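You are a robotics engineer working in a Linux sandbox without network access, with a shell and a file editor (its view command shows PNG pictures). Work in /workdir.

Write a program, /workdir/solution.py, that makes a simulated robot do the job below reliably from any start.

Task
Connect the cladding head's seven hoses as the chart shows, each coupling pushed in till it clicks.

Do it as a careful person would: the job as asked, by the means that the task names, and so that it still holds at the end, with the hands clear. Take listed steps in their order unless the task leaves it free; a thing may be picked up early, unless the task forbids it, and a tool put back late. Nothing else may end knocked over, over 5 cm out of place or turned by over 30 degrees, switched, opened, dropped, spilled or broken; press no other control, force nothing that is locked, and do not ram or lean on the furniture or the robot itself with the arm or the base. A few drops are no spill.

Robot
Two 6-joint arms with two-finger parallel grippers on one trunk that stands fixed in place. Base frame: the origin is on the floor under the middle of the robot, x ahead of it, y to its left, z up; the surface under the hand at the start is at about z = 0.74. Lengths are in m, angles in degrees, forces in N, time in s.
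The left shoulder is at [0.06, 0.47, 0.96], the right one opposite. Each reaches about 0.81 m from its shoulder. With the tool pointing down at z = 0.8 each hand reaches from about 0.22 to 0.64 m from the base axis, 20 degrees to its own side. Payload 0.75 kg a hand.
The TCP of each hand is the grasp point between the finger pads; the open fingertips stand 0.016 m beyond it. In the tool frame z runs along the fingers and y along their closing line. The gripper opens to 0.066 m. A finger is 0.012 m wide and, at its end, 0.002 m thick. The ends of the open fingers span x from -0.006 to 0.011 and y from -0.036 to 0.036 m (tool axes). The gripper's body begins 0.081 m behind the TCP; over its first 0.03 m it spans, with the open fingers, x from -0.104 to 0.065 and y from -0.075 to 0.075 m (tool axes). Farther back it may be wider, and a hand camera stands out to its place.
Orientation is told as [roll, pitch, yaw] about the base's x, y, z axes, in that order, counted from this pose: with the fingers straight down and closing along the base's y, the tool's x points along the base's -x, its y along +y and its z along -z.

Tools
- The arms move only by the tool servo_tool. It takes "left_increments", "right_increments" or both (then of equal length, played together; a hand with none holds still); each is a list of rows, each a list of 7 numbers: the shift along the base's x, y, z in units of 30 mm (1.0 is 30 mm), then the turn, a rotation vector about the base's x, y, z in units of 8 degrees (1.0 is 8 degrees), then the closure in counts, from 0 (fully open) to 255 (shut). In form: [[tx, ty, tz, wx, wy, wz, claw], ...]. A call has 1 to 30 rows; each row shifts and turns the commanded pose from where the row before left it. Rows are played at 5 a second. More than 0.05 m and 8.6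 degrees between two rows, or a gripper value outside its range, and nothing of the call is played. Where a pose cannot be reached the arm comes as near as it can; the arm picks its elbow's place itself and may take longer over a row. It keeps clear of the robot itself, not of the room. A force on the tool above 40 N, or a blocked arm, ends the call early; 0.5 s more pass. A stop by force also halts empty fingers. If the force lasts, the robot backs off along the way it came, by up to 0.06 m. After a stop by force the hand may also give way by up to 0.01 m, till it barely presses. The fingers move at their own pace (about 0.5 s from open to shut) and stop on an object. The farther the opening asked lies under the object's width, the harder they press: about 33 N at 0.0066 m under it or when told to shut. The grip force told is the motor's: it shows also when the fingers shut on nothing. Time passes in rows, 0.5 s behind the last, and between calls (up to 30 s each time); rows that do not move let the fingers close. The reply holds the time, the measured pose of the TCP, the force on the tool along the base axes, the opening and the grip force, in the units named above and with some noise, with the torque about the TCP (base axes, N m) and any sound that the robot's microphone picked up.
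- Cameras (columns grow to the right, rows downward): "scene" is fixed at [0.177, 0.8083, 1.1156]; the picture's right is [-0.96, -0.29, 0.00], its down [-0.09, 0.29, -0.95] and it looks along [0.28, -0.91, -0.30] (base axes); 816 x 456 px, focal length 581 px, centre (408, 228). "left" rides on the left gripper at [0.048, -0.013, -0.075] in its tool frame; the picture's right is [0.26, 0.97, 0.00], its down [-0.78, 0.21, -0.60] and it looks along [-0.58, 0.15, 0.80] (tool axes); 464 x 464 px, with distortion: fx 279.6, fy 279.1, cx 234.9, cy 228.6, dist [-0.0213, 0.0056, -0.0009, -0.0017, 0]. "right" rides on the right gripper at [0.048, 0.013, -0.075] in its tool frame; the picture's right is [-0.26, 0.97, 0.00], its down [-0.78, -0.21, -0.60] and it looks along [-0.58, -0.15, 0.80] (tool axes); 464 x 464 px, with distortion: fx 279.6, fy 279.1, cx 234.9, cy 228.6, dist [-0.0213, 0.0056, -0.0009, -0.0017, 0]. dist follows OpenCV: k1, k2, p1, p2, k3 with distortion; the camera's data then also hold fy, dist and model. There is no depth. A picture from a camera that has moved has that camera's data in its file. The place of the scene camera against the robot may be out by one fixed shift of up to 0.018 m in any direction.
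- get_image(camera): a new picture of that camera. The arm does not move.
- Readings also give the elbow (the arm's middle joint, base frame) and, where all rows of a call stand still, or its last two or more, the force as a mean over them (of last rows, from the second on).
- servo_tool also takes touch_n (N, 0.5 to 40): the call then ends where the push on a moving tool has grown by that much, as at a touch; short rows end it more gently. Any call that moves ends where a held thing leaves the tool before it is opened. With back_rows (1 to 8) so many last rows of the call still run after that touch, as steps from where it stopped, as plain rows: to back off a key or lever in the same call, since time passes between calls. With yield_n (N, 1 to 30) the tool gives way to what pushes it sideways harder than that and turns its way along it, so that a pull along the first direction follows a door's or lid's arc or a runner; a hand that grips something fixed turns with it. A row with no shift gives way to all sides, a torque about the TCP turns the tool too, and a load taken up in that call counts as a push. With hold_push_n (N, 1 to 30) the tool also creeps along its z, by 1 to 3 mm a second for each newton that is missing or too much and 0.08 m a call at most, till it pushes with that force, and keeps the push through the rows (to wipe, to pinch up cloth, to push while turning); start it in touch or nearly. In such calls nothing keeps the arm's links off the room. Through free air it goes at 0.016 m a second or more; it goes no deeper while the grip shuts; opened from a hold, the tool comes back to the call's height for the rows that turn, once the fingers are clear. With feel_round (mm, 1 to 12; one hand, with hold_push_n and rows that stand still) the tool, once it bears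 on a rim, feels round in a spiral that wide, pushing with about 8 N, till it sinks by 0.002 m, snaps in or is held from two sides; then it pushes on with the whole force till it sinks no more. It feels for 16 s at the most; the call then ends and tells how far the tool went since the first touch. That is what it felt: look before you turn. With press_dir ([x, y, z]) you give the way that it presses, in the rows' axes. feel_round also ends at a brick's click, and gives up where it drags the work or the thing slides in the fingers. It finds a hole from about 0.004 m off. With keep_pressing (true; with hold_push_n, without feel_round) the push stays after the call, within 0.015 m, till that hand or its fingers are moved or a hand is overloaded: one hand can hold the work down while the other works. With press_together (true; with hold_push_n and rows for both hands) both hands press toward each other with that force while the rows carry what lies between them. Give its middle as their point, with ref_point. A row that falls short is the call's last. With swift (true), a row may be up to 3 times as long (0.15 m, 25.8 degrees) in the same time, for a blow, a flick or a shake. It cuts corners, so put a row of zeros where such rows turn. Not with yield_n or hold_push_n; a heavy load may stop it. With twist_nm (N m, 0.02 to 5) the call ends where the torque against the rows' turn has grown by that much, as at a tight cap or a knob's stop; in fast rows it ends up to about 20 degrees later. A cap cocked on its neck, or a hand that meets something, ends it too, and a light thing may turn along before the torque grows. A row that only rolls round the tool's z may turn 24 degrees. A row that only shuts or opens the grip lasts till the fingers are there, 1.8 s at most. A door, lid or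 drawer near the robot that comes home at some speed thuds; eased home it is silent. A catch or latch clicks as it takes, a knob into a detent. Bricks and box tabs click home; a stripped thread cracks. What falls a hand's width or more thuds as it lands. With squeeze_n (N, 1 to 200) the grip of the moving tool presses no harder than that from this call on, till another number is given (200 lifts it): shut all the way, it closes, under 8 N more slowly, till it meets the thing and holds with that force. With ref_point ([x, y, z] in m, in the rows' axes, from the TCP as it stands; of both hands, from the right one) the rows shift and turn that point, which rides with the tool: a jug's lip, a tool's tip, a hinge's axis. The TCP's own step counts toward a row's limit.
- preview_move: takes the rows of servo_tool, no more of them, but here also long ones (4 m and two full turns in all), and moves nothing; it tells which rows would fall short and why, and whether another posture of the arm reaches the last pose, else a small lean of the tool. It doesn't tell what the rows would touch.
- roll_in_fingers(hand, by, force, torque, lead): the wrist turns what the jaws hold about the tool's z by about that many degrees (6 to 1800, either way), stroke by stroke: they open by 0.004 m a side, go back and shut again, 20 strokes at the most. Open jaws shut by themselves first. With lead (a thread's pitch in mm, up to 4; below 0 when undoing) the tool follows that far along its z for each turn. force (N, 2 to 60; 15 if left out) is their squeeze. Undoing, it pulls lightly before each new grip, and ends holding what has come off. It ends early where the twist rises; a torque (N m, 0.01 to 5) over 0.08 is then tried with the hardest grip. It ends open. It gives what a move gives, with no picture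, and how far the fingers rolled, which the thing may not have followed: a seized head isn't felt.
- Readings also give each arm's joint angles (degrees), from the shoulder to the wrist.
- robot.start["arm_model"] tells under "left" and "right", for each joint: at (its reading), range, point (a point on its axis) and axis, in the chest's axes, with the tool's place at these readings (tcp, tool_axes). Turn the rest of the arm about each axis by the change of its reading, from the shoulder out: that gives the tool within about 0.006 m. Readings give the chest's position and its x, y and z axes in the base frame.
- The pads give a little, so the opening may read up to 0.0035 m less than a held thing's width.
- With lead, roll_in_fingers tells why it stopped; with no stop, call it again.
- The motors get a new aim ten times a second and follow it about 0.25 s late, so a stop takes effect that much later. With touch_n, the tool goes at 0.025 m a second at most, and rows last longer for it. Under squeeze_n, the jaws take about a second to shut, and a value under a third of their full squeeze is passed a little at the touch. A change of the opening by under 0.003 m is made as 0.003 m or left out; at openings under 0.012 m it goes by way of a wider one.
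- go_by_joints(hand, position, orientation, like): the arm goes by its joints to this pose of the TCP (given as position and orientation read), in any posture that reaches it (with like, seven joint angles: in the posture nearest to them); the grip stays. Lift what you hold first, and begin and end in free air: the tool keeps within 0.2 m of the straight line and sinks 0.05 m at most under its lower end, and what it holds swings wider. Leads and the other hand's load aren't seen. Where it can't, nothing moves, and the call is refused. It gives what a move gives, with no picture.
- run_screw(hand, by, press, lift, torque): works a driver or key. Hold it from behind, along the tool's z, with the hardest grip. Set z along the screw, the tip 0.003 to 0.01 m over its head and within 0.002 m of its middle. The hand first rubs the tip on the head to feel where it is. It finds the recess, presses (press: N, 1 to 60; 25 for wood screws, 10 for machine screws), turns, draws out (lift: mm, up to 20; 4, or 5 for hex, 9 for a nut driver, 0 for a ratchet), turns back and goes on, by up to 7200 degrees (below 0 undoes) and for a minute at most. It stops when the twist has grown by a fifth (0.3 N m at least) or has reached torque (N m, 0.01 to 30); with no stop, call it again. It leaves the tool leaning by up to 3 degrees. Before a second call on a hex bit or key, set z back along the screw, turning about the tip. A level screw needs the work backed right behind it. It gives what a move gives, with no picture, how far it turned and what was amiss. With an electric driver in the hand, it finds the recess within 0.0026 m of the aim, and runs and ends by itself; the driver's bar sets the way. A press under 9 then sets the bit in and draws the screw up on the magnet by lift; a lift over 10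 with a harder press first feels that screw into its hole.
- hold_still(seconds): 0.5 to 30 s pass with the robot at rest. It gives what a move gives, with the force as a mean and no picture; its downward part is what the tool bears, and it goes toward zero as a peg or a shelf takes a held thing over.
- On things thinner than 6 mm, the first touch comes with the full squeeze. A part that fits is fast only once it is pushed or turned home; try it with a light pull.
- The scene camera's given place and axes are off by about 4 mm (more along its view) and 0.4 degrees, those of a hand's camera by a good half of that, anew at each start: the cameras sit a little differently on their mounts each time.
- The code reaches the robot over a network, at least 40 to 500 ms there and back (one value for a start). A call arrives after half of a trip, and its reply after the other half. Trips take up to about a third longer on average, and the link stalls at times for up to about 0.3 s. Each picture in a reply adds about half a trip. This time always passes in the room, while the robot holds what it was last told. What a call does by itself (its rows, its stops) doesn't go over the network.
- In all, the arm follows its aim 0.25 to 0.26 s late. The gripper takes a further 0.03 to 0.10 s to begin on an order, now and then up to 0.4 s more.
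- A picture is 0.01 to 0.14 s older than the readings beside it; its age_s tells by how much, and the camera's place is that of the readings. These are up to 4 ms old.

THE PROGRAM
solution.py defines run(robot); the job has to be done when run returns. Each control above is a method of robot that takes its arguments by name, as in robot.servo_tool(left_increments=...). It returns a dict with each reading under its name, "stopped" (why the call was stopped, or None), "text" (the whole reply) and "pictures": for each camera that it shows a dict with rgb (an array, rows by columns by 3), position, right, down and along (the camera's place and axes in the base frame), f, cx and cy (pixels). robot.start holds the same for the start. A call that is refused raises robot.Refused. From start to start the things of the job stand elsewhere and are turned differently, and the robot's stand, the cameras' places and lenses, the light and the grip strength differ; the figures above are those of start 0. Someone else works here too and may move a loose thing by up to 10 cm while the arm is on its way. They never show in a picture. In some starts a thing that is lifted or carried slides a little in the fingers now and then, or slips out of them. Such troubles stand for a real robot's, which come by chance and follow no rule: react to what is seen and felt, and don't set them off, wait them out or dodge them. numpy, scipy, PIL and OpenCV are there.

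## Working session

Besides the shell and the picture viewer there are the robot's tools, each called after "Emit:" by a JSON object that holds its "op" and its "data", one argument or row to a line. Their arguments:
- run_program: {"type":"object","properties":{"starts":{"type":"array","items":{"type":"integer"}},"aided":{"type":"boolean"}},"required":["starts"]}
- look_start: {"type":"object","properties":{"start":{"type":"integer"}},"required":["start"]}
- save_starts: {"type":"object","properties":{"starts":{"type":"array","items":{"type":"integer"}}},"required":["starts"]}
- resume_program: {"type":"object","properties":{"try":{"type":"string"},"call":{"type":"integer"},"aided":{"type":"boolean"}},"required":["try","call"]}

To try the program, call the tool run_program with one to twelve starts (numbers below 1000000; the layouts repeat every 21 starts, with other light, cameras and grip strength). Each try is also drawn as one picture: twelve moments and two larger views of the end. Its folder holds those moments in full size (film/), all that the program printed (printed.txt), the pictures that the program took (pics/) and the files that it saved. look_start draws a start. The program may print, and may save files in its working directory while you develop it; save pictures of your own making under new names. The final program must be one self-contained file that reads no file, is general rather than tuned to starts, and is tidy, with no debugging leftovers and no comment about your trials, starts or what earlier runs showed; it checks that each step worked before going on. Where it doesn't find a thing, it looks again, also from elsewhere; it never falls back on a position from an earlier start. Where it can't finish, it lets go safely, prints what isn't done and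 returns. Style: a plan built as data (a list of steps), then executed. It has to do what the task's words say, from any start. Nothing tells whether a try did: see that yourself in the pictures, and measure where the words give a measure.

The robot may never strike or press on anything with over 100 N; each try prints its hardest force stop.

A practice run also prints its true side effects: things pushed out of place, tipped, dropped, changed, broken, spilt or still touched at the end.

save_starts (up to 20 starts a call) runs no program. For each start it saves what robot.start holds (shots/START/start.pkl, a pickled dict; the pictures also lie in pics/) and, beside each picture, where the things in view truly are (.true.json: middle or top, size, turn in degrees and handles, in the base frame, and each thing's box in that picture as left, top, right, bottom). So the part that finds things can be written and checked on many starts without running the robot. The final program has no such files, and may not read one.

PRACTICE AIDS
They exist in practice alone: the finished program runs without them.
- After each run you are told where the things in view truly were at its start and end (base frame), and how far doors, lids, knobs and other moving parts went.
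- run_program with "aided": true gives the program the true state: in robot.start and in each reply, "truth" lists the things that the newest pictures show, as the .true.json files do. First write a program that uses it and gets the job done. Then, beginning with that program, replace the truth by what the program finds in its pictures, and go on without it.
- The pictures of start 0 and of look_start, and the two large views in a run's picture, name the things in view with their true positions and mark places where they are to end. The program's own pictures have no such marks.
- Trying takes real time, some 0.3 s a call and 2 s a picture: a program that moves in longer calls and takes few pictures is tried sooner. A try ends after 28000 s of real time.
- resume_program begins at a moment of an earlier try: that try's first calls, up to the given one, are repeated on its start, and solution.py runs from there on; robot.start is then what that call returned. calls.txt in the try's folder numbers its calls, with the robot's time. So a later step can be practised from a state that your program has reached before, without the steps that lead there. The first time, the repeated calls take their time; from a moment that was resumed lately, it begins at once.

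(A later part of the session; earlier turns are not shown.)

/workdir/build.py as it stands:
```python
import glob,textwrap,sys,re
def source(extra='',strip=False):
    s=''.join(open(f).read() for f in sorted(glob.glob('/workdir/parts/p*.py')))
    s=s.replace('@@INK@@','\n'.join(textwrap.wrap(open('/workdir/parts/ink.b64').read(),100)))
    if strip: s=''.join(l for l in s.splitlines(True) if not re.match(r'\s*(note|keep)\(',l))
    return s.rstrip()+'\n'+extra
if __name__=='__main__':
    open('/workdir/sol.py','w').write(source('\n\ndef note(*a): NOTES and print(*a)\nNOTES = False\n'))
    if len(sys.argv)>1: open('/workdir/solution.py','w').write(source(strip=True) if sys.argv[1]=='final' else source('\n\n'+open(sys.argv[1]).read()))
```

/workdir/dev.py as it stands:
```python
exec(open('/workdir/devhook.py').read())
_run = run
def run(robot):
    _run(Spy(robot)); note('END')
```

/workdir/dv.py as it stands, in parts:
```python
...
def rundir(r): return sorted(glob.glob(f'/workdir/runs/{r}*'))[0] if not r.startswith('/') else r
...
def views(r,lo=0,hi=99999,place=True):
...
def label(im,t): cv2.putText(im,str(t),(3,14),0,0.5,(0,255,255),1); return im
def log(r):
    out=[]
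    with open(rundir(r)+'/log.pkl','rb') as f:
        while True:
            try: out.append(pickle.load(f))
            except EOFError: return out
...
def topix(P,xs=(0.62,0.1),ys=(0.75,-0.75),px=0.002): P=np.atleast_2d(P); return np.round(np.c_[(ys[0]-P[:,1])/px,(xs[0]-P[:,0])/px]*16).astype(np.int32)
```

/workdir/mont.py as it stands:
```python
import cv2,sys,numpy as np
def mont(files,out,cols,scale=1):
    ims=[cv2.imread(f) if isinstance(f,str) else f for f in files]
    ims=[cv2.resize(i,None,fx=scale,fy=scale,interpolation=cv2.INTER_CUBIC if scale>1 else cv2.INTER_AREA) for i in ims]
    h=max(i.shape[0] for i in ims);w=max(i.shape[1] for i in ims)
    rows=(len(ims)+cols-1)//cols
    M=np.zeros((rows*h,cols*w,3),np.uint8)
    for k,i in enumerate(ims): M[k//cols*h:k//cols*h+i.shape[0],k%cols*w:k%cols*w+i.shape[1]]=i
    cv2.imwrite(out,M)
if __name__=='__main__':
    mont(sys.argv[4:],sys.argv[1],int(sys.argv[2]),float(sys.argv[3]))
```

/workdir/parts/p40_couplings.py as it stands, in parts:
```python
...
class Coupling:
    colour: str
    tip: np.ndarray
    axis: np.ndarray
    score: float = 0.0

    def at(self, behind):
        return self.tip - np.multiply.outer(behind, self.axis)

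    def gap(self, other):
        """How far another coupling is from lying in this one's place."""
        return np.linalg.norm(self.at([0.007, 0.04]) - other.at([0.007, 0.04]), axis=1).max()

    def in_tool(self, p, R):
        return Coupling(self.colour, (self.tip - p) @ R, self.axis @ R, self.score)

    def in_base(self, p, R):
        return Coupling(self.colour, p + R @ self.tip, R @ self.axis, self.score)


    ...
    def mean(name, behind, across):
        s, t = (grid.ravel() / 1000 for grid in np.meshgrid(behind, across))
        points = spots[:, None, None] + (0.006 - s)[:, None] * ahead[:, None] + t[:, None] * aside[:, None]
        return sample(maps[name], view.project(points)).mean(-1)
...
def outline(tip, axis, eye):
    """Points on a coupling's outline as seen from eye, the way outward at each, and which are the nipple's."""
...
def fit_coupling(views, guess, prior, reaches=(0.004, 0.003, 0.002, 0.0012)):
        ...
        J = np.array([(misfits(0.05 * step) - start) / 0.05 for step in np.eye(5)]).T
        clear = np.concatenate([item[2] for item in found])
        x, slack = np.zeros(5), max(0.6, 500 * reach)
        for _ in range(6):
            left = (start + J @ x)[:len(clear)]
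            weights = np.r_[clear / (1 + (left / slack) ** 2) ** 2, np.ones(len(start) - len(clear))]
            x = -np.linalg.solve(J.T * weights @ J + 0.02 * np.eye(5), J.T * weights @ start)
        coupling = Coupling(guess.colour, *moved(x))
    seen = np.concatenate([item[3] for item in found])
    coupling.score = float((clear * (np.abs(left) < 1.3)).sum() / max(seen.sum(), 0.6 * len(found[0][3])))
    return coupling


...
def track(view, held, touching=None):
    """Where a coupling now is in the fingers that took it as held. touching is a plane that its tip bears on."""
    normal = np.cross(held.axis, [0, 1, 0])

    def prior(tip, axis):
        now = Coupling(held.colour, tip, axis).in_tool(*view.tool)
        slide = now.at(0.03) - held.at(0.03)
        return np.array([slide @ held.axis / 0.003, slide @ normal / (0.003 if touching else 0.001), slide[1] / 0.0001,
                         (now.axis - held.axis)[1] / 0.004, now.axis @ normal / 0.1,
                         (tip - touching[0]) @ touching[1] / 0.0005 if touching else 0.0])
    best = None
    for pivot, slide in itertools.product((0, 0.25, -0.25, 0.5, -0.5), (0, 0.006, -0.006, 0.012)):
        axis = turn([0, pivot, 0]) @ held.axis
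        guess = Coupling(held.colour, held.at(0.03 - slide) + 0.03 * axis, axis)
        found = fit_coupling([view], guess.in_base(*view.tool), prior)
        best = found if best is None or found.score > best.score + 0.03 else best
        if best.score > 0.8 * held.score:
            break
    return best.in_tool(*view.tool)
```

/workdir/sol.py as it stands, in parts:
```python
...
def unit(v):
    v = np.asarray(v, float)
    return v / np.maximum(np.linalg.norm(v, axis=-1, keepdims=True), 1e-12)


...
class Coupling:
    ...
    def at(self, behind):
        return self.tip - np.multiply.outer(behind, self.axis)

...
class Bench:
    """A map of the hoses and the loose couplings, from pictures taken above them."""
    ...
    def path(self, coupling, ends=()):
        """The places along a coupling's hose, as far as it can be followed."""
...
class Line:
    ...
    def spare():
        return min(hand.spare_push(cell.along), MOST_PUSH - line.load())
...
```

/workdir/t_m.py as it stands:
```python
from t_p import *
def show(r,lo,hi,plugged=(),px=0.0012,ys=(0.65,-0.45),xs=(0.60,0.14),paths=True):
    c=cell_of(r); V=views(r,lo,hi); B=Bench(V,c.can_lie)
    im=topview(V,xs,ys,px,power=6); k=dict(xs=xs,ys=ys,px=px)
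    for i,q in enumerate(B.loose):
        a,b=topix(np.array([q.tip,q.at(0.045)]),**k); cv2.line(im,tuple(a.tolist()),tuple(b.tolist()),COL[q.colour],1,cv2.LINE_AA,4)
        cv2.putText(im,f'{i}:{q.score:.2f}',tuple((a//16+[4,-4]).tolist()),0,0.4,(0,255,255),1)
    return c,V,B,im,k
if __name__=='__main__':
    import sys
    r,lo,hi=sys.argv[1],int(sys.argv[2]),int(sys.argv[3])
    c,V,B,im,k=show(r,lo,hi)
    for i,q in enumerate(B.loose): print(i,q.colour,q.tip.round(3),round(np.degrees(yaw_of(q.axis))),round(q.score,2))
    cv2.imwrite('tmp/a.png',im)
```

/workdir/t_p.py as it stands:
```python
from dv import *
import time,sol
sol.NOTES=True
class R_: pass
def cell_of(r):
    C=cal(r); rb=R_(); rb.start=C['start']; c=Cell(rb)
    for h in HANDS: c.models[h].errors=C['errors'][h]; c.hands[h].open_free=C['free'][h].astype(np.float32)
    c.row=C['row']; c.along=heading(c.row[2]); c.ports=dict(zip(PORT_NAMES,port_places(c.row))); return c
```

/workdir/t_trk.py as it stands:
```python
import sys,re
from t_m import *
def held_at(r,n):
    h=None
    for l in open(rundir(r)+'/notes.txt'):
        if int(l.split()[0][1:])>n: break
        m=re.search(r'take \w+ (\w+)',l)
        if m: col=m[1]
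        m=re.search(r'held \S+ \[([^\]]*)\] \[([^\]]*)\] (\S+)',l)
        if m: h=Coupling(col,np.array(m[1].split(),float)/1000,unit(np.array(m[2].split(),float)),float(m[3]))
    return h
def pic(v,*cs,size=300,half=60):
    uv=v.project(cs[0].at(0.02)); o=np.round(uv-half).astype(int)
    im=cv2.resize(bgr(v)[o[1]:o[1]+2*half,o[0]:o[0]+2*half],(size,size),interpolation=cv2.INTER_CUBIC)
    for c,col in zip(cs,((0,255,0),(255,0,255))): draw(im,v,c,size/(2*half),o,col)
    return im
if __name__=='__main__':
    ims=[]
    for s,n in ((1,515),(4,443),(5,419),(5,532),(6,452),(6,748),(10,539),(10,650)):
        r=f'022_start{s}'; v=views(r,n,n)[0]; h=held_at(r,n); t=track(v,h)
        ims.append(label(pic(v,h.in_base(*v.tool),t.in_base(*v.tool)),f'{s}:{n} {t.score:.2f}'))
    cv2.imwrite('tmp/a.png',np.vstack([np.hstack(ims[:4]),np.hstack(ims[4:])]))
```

View /workdir/tmp/a.png

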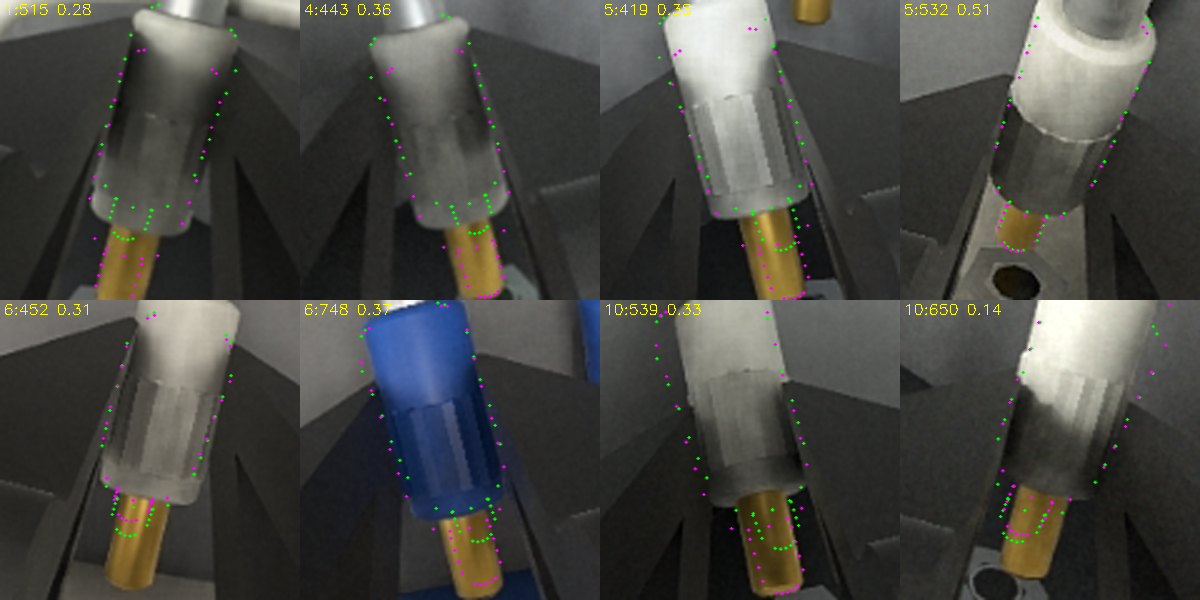

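```bash
cd /workdir && cat > t_stat.py <<'EOF'
import sys,re,glob,numpy as np,collections
ent=collections.Counter(); snaps=collections.Counter(); loads=[]; spare=[]; dep=[]; regr=collections.Counter()
for d in sorted(sum([glob.glob(f'/workdir/runs/{a}*') for a in sys.argv[1:]],[])):
    n=0; g=0; rk=0; L=[]
    for l in open(d+'/notes.txt'):
        if 'FIRST' in l or 'SECOND' in l: n=g=rk=0; L=[]
        if 'entered?' in l: n+=1
        if 'regrip' in l: g+=1
        m=re.search(r'(push|rock) \[([^\]]*)\] \[([^\]]*)\] spare (\S+) ?(\w*)',l)
        if m:
            rk+=m[1]=='rock'; L.append((-float(m[3].split()[0]),float(m[4])))
            if m[5]: snaps[m[1],min(rk,5)]+=1; loads.append(max(x[0] for x in L)); spare.append(min(x[1] for x in L))
        if 'PLUGGED' in l: ent[n]+=1; regr[g]+=1
        if 'blocked' in l: snaps['blocked']+=1
        if 'pop' in l: snaps['pop']+=1
print('entries',sorted(ent.items()),'regrips',sorted(regr.items())); print(dict(snaps)); print('load',np.percentile(loads,[0,10,50,90,100]),'spare',np.percentile(spare,[0,5,25,50]))
EOF
python3 t_stat.py 022; c(){ grep -B$3 -m1 "$2" runs/022_start$1/notes.txt | sed -E "s/ [0-9]+s [0-9]+r\]/]/" | cut -c1-140; echo; }; c 5 "did not click" 22; c 10 "above 40\|force on" 6; c 10 "out of reach" 4; c 10 "met something" 4; c 1 "made out" 5; c 9 "made out" 5
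```

```text
entries [(1, 142), (2, 13), (5, 1)] regrips [(1, 156)]
{('rock', 1): 84, ('push', 0): 38, ('rock', 2): 21, ('rock', 3): 5, 'blocked': 1, ('push', 1): 7, ('rock', 4): 1}
load [13.5  18.05 21.55 23.55 27.2 ] spare [-0.6   -0.3    1.275  3.8  ]
[607]       in [ 1.1 -1.5  0.3] [-8.6  4.   2.8]
[608]       in [ 4.2 -0.5 -0. ] [-4.9 -0.3  1.6]
[609]       in [4.4 0.1 0.6] [-8.6  0.9 -1.5]
[610]       in [ 4.9 -0.4  0.9] [-11.4   3.7  -0.1]
[611]       in [ 7.4 -0.1  1.1] [-10.1   0.7  -0.2]
[612]       in [ 8.8 -0.3  1.3] [-16.    3.    1.3]
[614]    entered? 6.6 score 0.35 feel False eased [-6.3  4.3  3.8]
[620]    line 4 0.028 moved [-6.5 -0.   2. ] 2.5 score 0.38 hole [ 0.3 -0.2  0.4]
[623]    line 4 0.013 moved [-6.3 -0.   2. ] 2.7 score 0.39 hole [0.5 0.2 0.7]
[626]    front [-2.6 -1.4 -0.6] [-6.5  3.4  1.3]
[627]    >> None ['the left tool went since the first touch: [0.0042, 0.0013, 0.0095]']
[628]       in [ 4.9 -6.8  0.8] [-9.9 -0.5  2.1]
[629]       in [ 5.4 -6.6  4.5] [-9.7 -2.  -3.7]
[630]       in [ 5.6 -4.9  6.4] [-11.7  -2.2  -3.6]
[631]       in [ 5.9 -5.2  6.6] [-12.2  -3.8  -1.4]
[632]       in [ 6.1 -5.   6.8] [-16.2  -1.9  -0.9]
[633]       in [20.9  1.3 18.5] [-5.2 -9.1 -0.9]
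[635]    entered? 14.4 score 0.11 feel True eased [-33.8  16.4   9.5]
[640]    regrip [4.3 3.5 2.7] 0.0 [-0.4  0.6  1. ]
[642]       in port 4 13.0 0.27
[646]    regrip [-1.  -0.7 -0.6] 0.0 [ 1.4 -0.2 -1.8]
[648]       in port 4 12.8 0.07
[648] TROUBLE the coupling did not click

[1025]    regrip [-0.7 -0.3  0.7] 0.0043 [ 2.8  1.2 -0.1]
[1026]       push [ 1.5 -0.7  1.9] [-6.  -0.9  0.3] spare 18.6 
[1027]       push [2.8 1.5 0.1] [-14.   -1.9   0.4] spare 11.2 
[1028]       push [3.8 0.9 0.2] [-15.4  -1.    1.4] spare 7.0 
[1029]       push [ 7.8 -1.   1.9] [-18.7   0.3  -0.3] spare 5.0 
[1030]       push [ 8.4 -0.8  0.8] [-20.4  -1.9   0.9] spare 2.0 
[1031]    >> stopped in row 6 (right hand): the force on the tool passed its limit at 40 N (the readings are from after the stop); the comma

[438] SURVEY [429, 431, 433, 434, 436, 438]
[438] mates [([0.247, -0.077], 13.8, 11.3), ([0.436, -0.285], 56.4, 40.0)] 3
[438] SECOND white C right giver right cost 2.6 at [ 0.2467 -0.0771  0.7467] -113
[440]    close [ 0.2463 -0.0766  0.7466] -0.01 0.93
[440] TROUBLE a place is out of reach

[915] FIRST red OUT right side -1 curl -1 giver right cost 1.1 at [ 0.44   -0.4827  0.747 ] of 2
[918]    close [ 0.4403 -0.4808  0.7468] 0.01 0.96
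[920]    close [ 0.4405 -0.4812  0.749 ] 0.11 0.96
[920] take right red [ 0.4405 -0.4812  0.749 ] -11 slope 0.11 score 0.96 hold 0.03 0.015 0.015
[922] TROUBLE the fingers met something on their way down

[642]    close [ 0.4388 -0.2671  0.7471] -0.01 0.78
[644]    close [ 0.4393 -0.2673  0.7465] 0.0 0.69
[644] take right white [ 0.439  -0.2671  0.7472] -30 slope -0.0 score 0.68 hold 0.03 0.015 0.015
[648]    down [-0.8 -1.5 -0.8] [-1.3 -0.9  1.4]
[650]    held 0.0125 [-29.   -1.2  19.1] [-0.965 -0.029  0.26 ] 0.24
[650] TROUBLE the coupling can't be made out in the fingers

[547]    close [ 0.4514 -0.1864  0.7468] -0.0 0.45
[549]    close [ 0.4516 -0.1863  0.7468] 0.0 0.53
[549] take right white [ 0.4514 -0.1861  0.7471] -22 slope -0.0 score 0.53 hold 0.03 0.009 0.015
[553]    down [0.3 3.5 4.4] [-2.1  1.1 17.4]
[555]    held 0.0129 [-27.2  -0.7  25.3] [-0.963 -0.03   0.269] 0.2
[555] TROUBLE the coupling can't be made out in the fingers
```

```bash
cd /workdir && cat > tmp/t5.py <<'EOF'
import sys,re; sys.path.insert(0,'/workdir')
from t_m import *
ims=[]
for s,port in ((3,'GAS'),(6,'ARGON'),(2,'B'),(6,'3'),(3,'3'),(4,'3'),(7,'D')):
    r=f'022_start{s}'; prev=None
    for l in open(rundir(r)+'/notes.txt'):
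        m=re.search(r'SURVEY (.*)',l)
        if m: S=eval(m[1])
        m=re.search(r'FIRST \w+ (\w+) (\w+) side (\S+) curl (\S+) giver (\w+).* at \[([^\]]*)\]',l)
        if m: prev=m,S,(prev[0][2]!=prev[0][5] if prev else False)
        if 'PLUGGED '+port in l: break
    m,S,passed=prev; t=np.array(m[6].split(),float)
    c,V,B,im,k=show(r,S[0],S[-1],px=0.0015,ys=(t[1]+0.24,t[1]-0.24),xs=(0.58,0.16))
    q=min(B.loose,key=lambda q:np.linalg.norm(q.tip-t)); P=B.path(q)
    cv2.polylines(im,[topix(P,**k)],False,(0,255,255),1,cv2.LINE_AA,4); cv2.circle(im,tuple(topix(t,**k)[0].tolist()),100,(0,0,255),1,cv2.LINE_AA,4)
    ims.append(label(im[:279,:319].copy(),f'{s} {port} curl {m[4]} passed {passed}'))
ims.append(ims[0]*0)
cv2.imwrite('tmp/a.png',np.vstack([np.hstack(ims[:4]),np.hstack(ims[4:])]))
EOF
python3 tmp/t5.py; python3 - <<'EOF'
import sys; sys.path.insert(0,'/workdir')
from dv import *
for n,name,kw,rep in log('022_start10'):
    if 917<=n<=922 and name=='servo_tool': print(n,np.round(np.sum(kw['right_increments'],0)[:3]*30,1),rep['right_position'],rep['right_force'],rep['right_joint angles'],rep['right_gripper_width'])
EOF
```

```text
917 [  43.1 -112.5 -149.8] [0.3784, -0.5221, 0.8439] [-0.5, 0.0, 1.6] [-10.2, 4.7, 0.0, 130.4, 2.4, 37.1, 2.9] 0.0655
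919 [ 25.8  44.9 -43. ] [0.3959, -0.4776, 0.7954] [-2.0, 0.2, 1.3] [-1.0, 14.3, 0.0, 129.8, -1.2, 27.9, 13.6] 0.0655
921 [ -9.1  -6.5 -17. ] [0.3945, -0.4823, 0.7874] [2.8, 0.7, -1.0] [1.3, 12.7, 0.0, 140.5, -51.2, 7.3, 65.7] 0.0304
922 [  3.5  -2.5 -13.9] [0.3951, -0.4829, 0.7879] [3.1, -0.1, -0.9] [1.4, 12.7, 0.0, 141.0, -61.8, 6.9, 76.6] 0.0304
```

View /workdir/tmp/a.png

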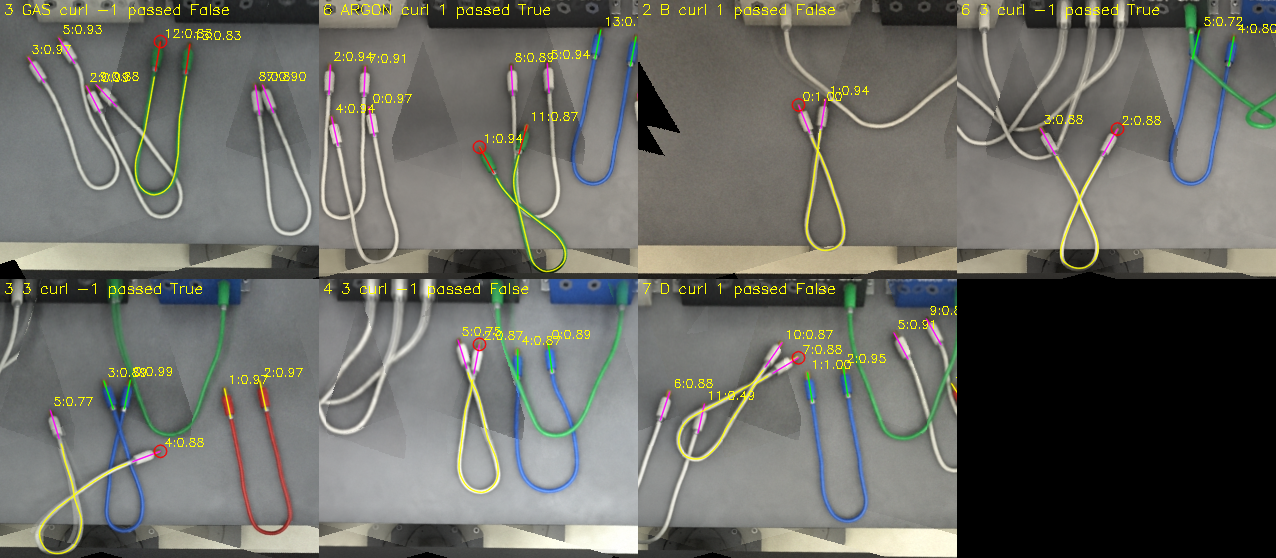

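```bash
cd /workdir && cat > t_curl.py <<'EOF'
import sys,re,collections
from t_m import *
N=collections.Counter()
for d in sorted(sum([glob.glob(f'/workdir/runs/{a}*') for a in sys.argv[1:]],[])):
    c=cell_of(d); f=None
    for l in open(d+'/notes.txt'):
        m=re.search(r'SURVEY (.*)',l)
        if m: S=eval(m[1])
        m=re.search(r'FIRST (\w+) (\w+) (\w+) side (\S+) curl (\S+) giver (\w+).* at \[([^\]]*)\]',l)
        if m: f=m,S
        m=re.search(r'SECOND .* at \[([^\]]*)\] (\S+)',l)
        if m and f:
            t=np.array(m[1].split(),float); side=int(f[0][4]); dy=side*(t[1]-c.ports[f[0][2]][1]); good=t[0]<0.4 and dy>0.06
            B=Bench(views(d,f[1][0],f[1][-1]),c.can_lie); q=min(B.loose,key=lambda q:np.linalg.norm(q.tip-np.array(f[0][7].split(),float)))
            P=B.path(q); e=P[-1]+0.03*unit(P[-1]-P[-3])-q.at(0.02)[:2]; off=side*(q.axis[0]*e[1]-q.axis[1]*e[0])
            N[len(P)>60,off>0,good]+=1
            if off<0.012 or not good or len(P)<60: print(d[-7:],f[0][2],len(P),'off',round(off,3),'dist',round(np.linalg.norm(e),3),'landed',round(t[0],2),round(dy,2))
            f=None
print(N)
EOF
python3 t_curl.py 022
```

```text
_start0 GAS 56 off 0.055 dist 0.336 landed 0.31 0.14
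_start1 A 56 off 0.215 dist 0.242 landed 0.35 0.12
start10 WARM 78 off -0.049 dist 0.053 landed 0.3 0.21
_start2 B 79 off -0.031 dist 0.031 landed 0.32 -0.1
_start2 A 80 off -0.126 dist 0.188 landed 0.29 0.21
start20 GAS 81 off -0.11 dist 0.189 landed 0.29 0.2
start20 C 56 off -0.078 dist 0.22 landed 0.35 0.13
start20 IN 56 off 0.055 dist 0.126 landed 0.32 0.22
_start3 GAS 79 off 0.046 dist 0.047 landed 0.28 -0.06
_start3 3 82 off -0.093 dist 0.147 landed 0.42 -0.11
_start4 GAS 79 off -0.101 dist 0.127 landed 0.26 0.2
_start4 3 79 off -0.024 dist 0.024 landed 0.52 -0.09
_start6 ARGON 79 off -0.066 dist 0.066 landed 0.29 0.03
_start6 3 79 off -0.086 dist 0.098 landed 0.35 -0.13
_start7 D 78 off 0.022 dist 0.023 landed 0.55 0.05
_start8 B 56 off 0.113 dist 0.256 landed 0.37 0.11
_start9 ARGON 56 off -0.149 dist 0.313 landed 0.3 0.11
_start9 A 79 off -0.056 dist 0.065 landed 0.3 0.2
Counter({(True, np.True_, np.True_): 61, (True, np.False_, np.True_): 5, (True, np.False_, np.False_): 5, (False, np.True_, np.True_): 4, (False, np.False_, np.True_): 2, (True, np.True_, np.False_): 2})
```

```bash
cd /workdir && python3 - <<'EOF'
s=open('parts/p40_couplings.py').read()
s=s.replace('''    score: float = 0.0

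    def at(''','''    score: float = 0.0  # how much of its outline the pictures showed
    nipple: float = 0.0  # the same for its nipple alone

    def at(''')
s=s.replace("self.axis @ R, self.score)","self.axis @ R, self.score, self.nipple)").replace("R @ self.axis, self.score)","R @ self.axis, self.score, self.nipple)")
s=s.replace('''    seen = np.concatenate([item[3] for item in found])
    coupling.score = float((clear * (np.abs(left) < 1.3)).sum() / max(seen.sum(), 0.6 * len(found[0][3])))
    return coupling
''','''    seen, shown = np.concatenate([item[3] for item in found]), clear * (np.abs(left) < 1.3)
    brass = np.tile(outline(coupling.tip, coupling.axis, views[0].p)[2], len(views))
    coupling.score = float(shown.sum() / max(seen.sum(), 0.6 * len(found[0][3])))
    coupling.nipple = float(shown[brass].mean())
    return coupling
''')
s=s.replace('''        best = found if best is None or found.score > best.score + 0.03 else best
        if best.score > 0.8 * held.score:
            break
''','''        if best is None or found.score + found.nipple > best.score + best.nipple + 0.08:
            best = found
        if best.score > 0.8 * held.score and best.nipple > 0.6:
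            break
''')
open('parts/p40_couplings.py','w').write(s)
EOF
python3 build.py dev.py; cat > tmp/t6.py <<'EOF'
import sys,re; sys.path.insert(0,'/workdir')
from t_trk import *
out=[]
for s in (1,4,5,6,9,10):
    r=f'022_start{s}'
    for l in open(rundir(r)+'/notes.txt'):
        m=re.match(r'\[(\d+) .*line (\w+) 0.028 moved \[([^\]]*)\] (\S+) score (\S+)',l)
        if m:
            n=int(m[1]); v=views(r,n,n)[0]; h=held_at(r,n); t=track(v,h)
            out.append((round(t.nipple,2),round(t.score,2),s,n,m[2],((t.tip-h.tip)*1000).round(1),round(np.degrees(np.arcsin(t.axis[2])-np.arcsin(h.axis[2])),1),'was',m[3],m[4],(v,h,t)))
out.sort(key=lambda o:o[0]); print(np.percentile([o[0] for o in out],[0,5,10,25,50,75]),len(out))
sel=[o for i,o in enumerate(out) if i<5 or np.linalg.norm(o[5])>4]
for o in sel: print(*o[:-1])
ims=[label(pic(o[-1][0],o[-1][1].in_base(*o[-1][0].tool),o[-1][2].in_base(*o[-1][0].tool),size=200,half=75),f'{o[2]}:{o[3]} {o[0]}') for o in sel[:18]]
ims+=[ims[0]*0]*(-len(ims)%6)
cv2.imwrite('tmp/a.png',np.vstack([np.hstack(ims[i:i+6]) for i in range(0,len(ims),6)]))
EOF
python3 tmp/t6.py
```

```text
[0.13  0.291 0.38  0.49  0.72  0.87 ] 112
0.13 0.2 10 647 A [ 3.8 -0.  -0.2] 1.2 was -3.1 -0.  -0.8 -2.2
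0.15 0.37 4 597 3 [-0.2  0.   1.3] 1.6 was  0.5  0.  -0.3 0.7
0.19 0.31 6 452 4 [ 0.8 -0.   3.1] 5.7 was  0.8 -0.  -1.2 -2.4
0.23 0.29 5 416 C [ 0.3 -0.1 -5.5] -9.1 was  0.3 -0.1 -5.1 -8.2
0.23 0.14 10 629 A [-3.9  0.  -2.2] -5.6 was -1.1 -0.   1.  1.3
0.31 0.18 6 731 COLD [-5.9  0.  -6.1] -12.5 was -0.4 -0.  -3.8 -6.4
0.38 0.37 6 748 COLD [-1.2 -0.1 -9.9] -16.9 was  1.8  0.  -2.2 -4.2
0.46 0.3 6 435 4 [-5.   0.  -6.7] -13.2 was  3.2  0.  -4.9 -6.9
0.54 0.3 1 515 C [-8.1  0.  -8.9] -17.9 was -8.1 -0.  -8.1 -16.6
0.69 0.36 4 443 C [-7.  -0.  -9.5] -18.4 was -7.  -0.  -9.5 -18.5
0.69 0.33 10 539 A [ -0.7  -0.  -10.8] -18.8 was  -0.7  -0.  -10.8 -18.8
0.69 0.4 10 571 A [-2.7  0.  -7.8] -14.6 was -2.8  0.  -7.8 -14.6
0.99 0.46 10 610 A [ 0.9  0.  -8.4] -13.7 was -1.  -0.  -1.7 -3.5
1.0 0.72 9 913 WARM [-0.9  0.  -4.9] -9.2 was -1.   0.  -4.9 -9.2
1.0 0.47 10 592 A [-1.2  0.  -7.3] -12.7 was -1.   0.   0.2 -0.2
```

View /workdir/tmp/a.png

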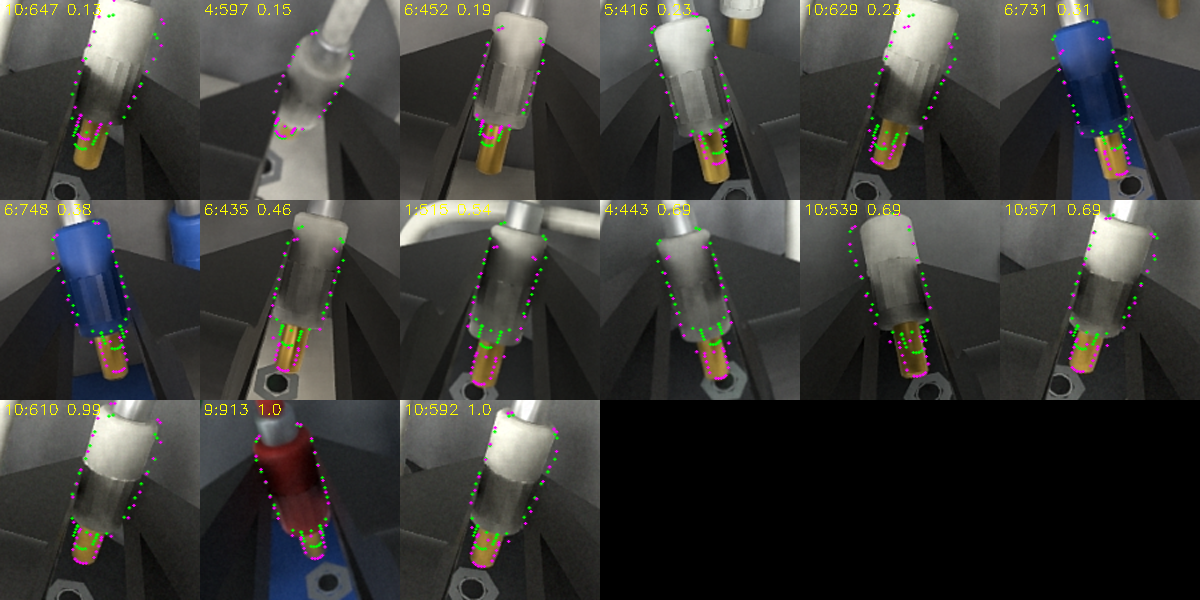

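```bash
cd /workdir && wc -l parts/*.py && cat parts/p00_head.py parts/p10_model.py
```

```text
  124 parts/p00_head.py
  112 parts/p10_model.py
  126 parts/p20_chart.py
  107 parts/p30_ports.py
  253 parts/p40_couplings.py
  106 parts/p45_bench.py
  173 parts/p50_hand.py
   52 parts/p55_grasp.py
  182 parts/p60_cell.py
  182 parts/p70_handling.py
  162 parts/p80_plugging.py
  221 parts/p90_plan.py
 1800 total
"""Connects the cladding head's seven hoses as the chart shows."""
import base64
import contextlib
import itertools
import re
import zlib
from dataclasses import dataclass, field
from functools import partial
from typing import Callable

import cv2
import numpy as np
from scipy import ndimage
from scipy.optimize import least_squares, linear_sum_assignment
from scipy.spatial.transform import Rotation

TABLE_Z = 0.74
HANDS = ("left", "right")
SIDE = {"left": 1.0, "right": -1.0}
UP = np.array([0.0, 0.0, 1.0])
TOOL_DOWN = np.diag([-1.0, 1.0, -1.0])


class Trouble(Exception):
    """A step did not work."""


# ---------------------------------------------------------------- geometry

def unit(v):
    v = np.asarray(v, float)
    return v / np.maximum(np.linalg.norm(v, axis=-1, keepdims=True), 1e-12)


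def turn(v):
    """The rotation matrix of a rotation vector."""
    return cv2.Rodrigues(np.asarray(v, float))[0]


def turn_of(R):
    """The rotation vector of a rotation matrix."""
    return Rotation.from_matrix(R).as_rotvec()


def heading(yaw):
    return np.array([np.cos(yaw), np.sin(yaw), 0.0])


def yaw_of(v):
    return float(np.arctan2(v[1], v[0]))


def wrap(angle):
    return (angle + np.pi) % (2 * np.pi) - np.pi


def hand_axes(yaw, pitch, roll=0.0):
    """Tool axes with the fingers leaning ahead by pitch and rolled about the heading."""
    return turn(UP * yaw) @ turn([roll, 0, 0]) @ turn([0, -pitch, 0]) @ TOOL_DOWN


def sample(image, uv, outside=0.0):
    """Bilinear look-up of an image at pixel places of any shape."""
    flat = np.nan_to_num(uv.reshape(-1, 2), nan=-9.0).astype(np.float32)
    width = 1024
    flat = np.vstack([flat, np.zeros((-len(flat) % width, 2), np.float32)])
    values = cv2.remap(image, flat.reshape(-1, width, 2), None, cv2.INTER_LINEAR,
                       borderValue=(outside,) * 4)
    values = values.reshape((-1,) + image.shape[2:])[:uv.size // 2]
    return values.reshape(uv.shape[:-1] + image.shape[2:])


def peak(score):
    """Column, row and height of the highest point of a score map, between pixels."""
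    _, best, _, (x, y) = cv2.minMaxLoc(score)
    if not (0 < x < score.shape[1] - 1 and 0 < y < score.shape[0] - 1):
        return x, y, -1.0

    def vertex(a, b):
        return 0.5 * (a - b) / min(a - 2 * best + b, -1e-9)
    return (x + vertex(score[y, x - 1], score[y, x + 1]),
            y + vertex(score[y - 1, x], score[y + 1, x]), best)


def camera_pose(picture):
    axes = np.array([picture["right"], picture["down"], picture["along"]], float).T
    return np.array(picture["position"], float), Rotation.from_matrix(axes).as_matrix()


class View:
    """A hand camera's picture with its lens and its place in the base frame."""

    def __init__(self, picture, hand, joints):
        self.hand, self.joints = hand, joints
        self.rgb = np.ascontiguousarray(picture["rgb"])
        self.grey = cv2.cvtColor(self.rgb, cv2.COLOR_RGB2GRAY).astype(np.float32)
        self.told = self.p, self.R = camera_pose(picture)
        self.K = np.array([[picture["f"], 0, picture["cx"]],
                           [0, picture.get("fy", picture["f"]), picture["cy"]], [0, 0, 1.0]])
        self.dist = np.array(picture.get("dist", [0.0] * 5), float)
        self.free = np.ones(self.grey.shape, np.float32)
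        self.paints = self.shares = None

    def project(self, points, pose=None):
        p, R = pose or (self.p, self.R)
        c = (np.asarray(points, float) - p) @ R
        depth = np.maximum(c[..., 2], 1e-4)
        x, y = np.clip(c[..., 0] / depth, -2, 2), np.clip(c[..., 1] / depth, -2, 2)
        k1, k2, p1, p2, k3 = self.dist
        r = x * x + y * y
        gain = 1 + r * (k1 + r * (k2 + r * k3))
        u = x * gain + 2 * p1 * x * y + p2 * (r + 2 * x * x)
        v = y * gain + p1 * (r + 2 * y * y) + 2 * p2 * x * y
        return np.stack([self.K[0, 0] * u + self.K[0, 2], self.K[1, 1] * v + self.K[1, 2]], -1)

    def rays(self, uv):
        flat = cv2.undistortPoints(np.asarray(uv, float).reshape(-1, 1, 2), self.K, self.dist)
        return unit(np.c_[flat.reshape(-1, 2), np.ones(len(flat))]) @ self.R.T

    def at_height(self, uv, z):
        rays = self.rays(uv)
        return self.p + rays * ((z - self.p[2]) / np.minimum(rays[:, 2], -1e-3))[:, None]


# ---------------------------------------------------------------- the arm's model

JOINTS = [0, 1, 3, 4, 5, 6]
# Joint offsets, the camera's shift and turn on its mount, and the joints' give per N m.
ERROR_MEAN = np.r_[np.zeros(12), np.radians([0.0, 0.04, 0.28, 0.12])]
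ERROR_SPREAD = np.r_[np.radians([0.8, 0.5, 0.5, 2.0, 2.0, 2.5]), [0.0025] * 3,
                     np.radians([0.3] * 3), np.radians([0.02, 0.04, 0.1, 0.1])]


class ArmModel:
    """Kinematics of one arm, and how its true poses differ from those that are read."""

    def __init__(self, start, hand):
        model, chest = start["arm_model"][hand], np.array(start["chest position"])
        self.q0 = np.radians(model["at"])[JOINTS]
        self.points = np.array(model["point"])[JOINTS] + chest
        self.axes = unit(np.array(model["axis"])[JOINTS])
        self.limits = np.radians(model["range"])[JOINTS]
        self.p0 = np.array(model["tcp"]) + chest
        self.R0 = Rotation.from_matrix(np.array(model["tool_axes"]).T).as_matrix()
        p, R = camera_pose(start["pictures"][hand])
        self.mount = self.R0.T @ (p - self.p0), self.R0.T @ R
        self.errors = ERROR_MEAN.copy()

    def chain(self, q):
        """The tool's pose, and a point on each joint's axis with that axis."""
        R, t = np.eye(3), np.zeros(3)
        points, axes = np.empty((6, 3)), np.empty((6, 3))
        for i in range(6):
            points[i], axes[i] = R @ self.points[i] + t, R @ self.axes[i]
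            R = R @ turn(self.axes[i] * (q[i] - self.q0[i]))
            t = points[i] - R @ self.points[i]
        return R @ self.p0 + t, R @ self.R0, points, axes

    def solve(self, p, R, q):
        """Joint angles near q for a pose, or None."""
        for _ in range(40):
            at, axes_now, points, axes = self.chain(q)
            miss = np.r_[p - at, 0.2 * cv2.Rodrigues(R @ axes_now.T)[0].ravel()]
            if np.linalg.norm(miss) < 5e-5:
                return q
            J = np.vstack([np.cross(axes, at - points).T, 0.2 * axes.T])
            step = J.T @ np.linalg.solve(J @ J.T + 2e-6 * np.eye(6), miss)
            step *= min(1.0, 0.4 / np.abs(step).max())
            q = np.clip(q + step, self.limits[:, 0], self.limits[:, 1])
        return None

    def seed(self, p, R):
        """Joint angles with the elbow up and the wrist bent forward that come near a pose, or None."""
        shoulder, elbow, wrist = self.points[[1, 2, 4]]
        upper, fore = np.linalg.norm(elbow - shoulder), np.linalg.norm(wrist - elbow)

        def angles(span):
            length = np.linalg.norm(span)
            lift = np.arccos(np.clip((upper ** 2 + length ** 2 - fore ** 2) / (2 * upper * length), -1, 1))
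            bend = np.arccos(np.clip((length ** 2 - upper ** 2 - fore ** 2) / (2 * upper * fore), -1, 1))
            return np.array([yaw_of(span) * self.axes[0, 2], -lift - np.arcsin(span[2] / length), bend])
        span = p + R @ self.R0.T @ (wrist - self.p0) - shoulder
        if not 0.12 < np.linalg.norm(span) < upper + fore:
            return None
        q = np.r_[self.q0[:3] + angles(span) - angles(wrist - shoulder), 0.0, 0.0, 0.0]
        q[0] = wrap(q[0])
        _, straight, _, axes = self.chain(q)
        forearm, bending = unit(axes[3]), np.cross(axes[4], straight[:, 2])
        aside = R[:, 2] - forearm * (R[:, 2] @ forearm)
        q[3] = np.arctan2(np.cross(bending, aside) @ forearm, bending @ aside)
        q[4] = np.arccos(np.clip(R[:, 2] @ straight[:, 2], -1, 1))
        _, bent, _, axes = self.chain(q)
        q[5] = turn_of(R @ bent.T) @ axes[5]
        return q

    def weight_torques(self, q):
        _, R, points, axes = self.chain(q)
        links = [(1, 0.8, (points[1] + points[2]) / 2), (2, 0.8, (points[2] + points[4]) / 2),
                 (5, 1.0, points[4] + 0.09 * R[:, 2] - 0.015 * R[:, 0])]
        torques = np.zeros(6)
        for last, mass, centre in links:
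            levers = np.cross(centre - points, -9.8 * mass * UP)
            torques[:last + 1] += (axes * levers).sum(1)[:last + 1]
        return torques

    def offsets(self, torques, errors):
        return errors[:6] + np.r_[0, errors[12:], 0] * torques

    def true_tool(self, q):
        """Where the tool is when its joints read q."""
        return self.chain(q + self.offsets(self.weight_torques(q), self.errors))[:2]

    def refined(self, q, p, R):
        """Joint readings with the digits that the tool's pose adds to them."""
        fine = self.solve(p, R, q)
        return q if fine is None else fine

    def camera_on(self, p, R, errors):
        return p + R @ (self.mount[0] + errors[6:9]), R @ turn(errors[9:12]) @ self.mount[1]

    def place(self, view):
        """Gives a view the true poses of its tool and its camera."""
        view.tool = self.true_tool(view.joints)
        view.p, view.R = self.camera_on(*view.tool, self.errors)
        return view

    def view(self, picture, hand, q):
        p, R = camera_pose(picture)
        R = R @ self.mount[1].T
        return self.place(View(picture, hand, self.refined(q, p - R @ self.mount[0], R)))

    def jacobian(self, q):
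        at, _, points, axes = self.chain(q)
        return np.vstack([np.cross(axes, at - points).T, axes.T])
```

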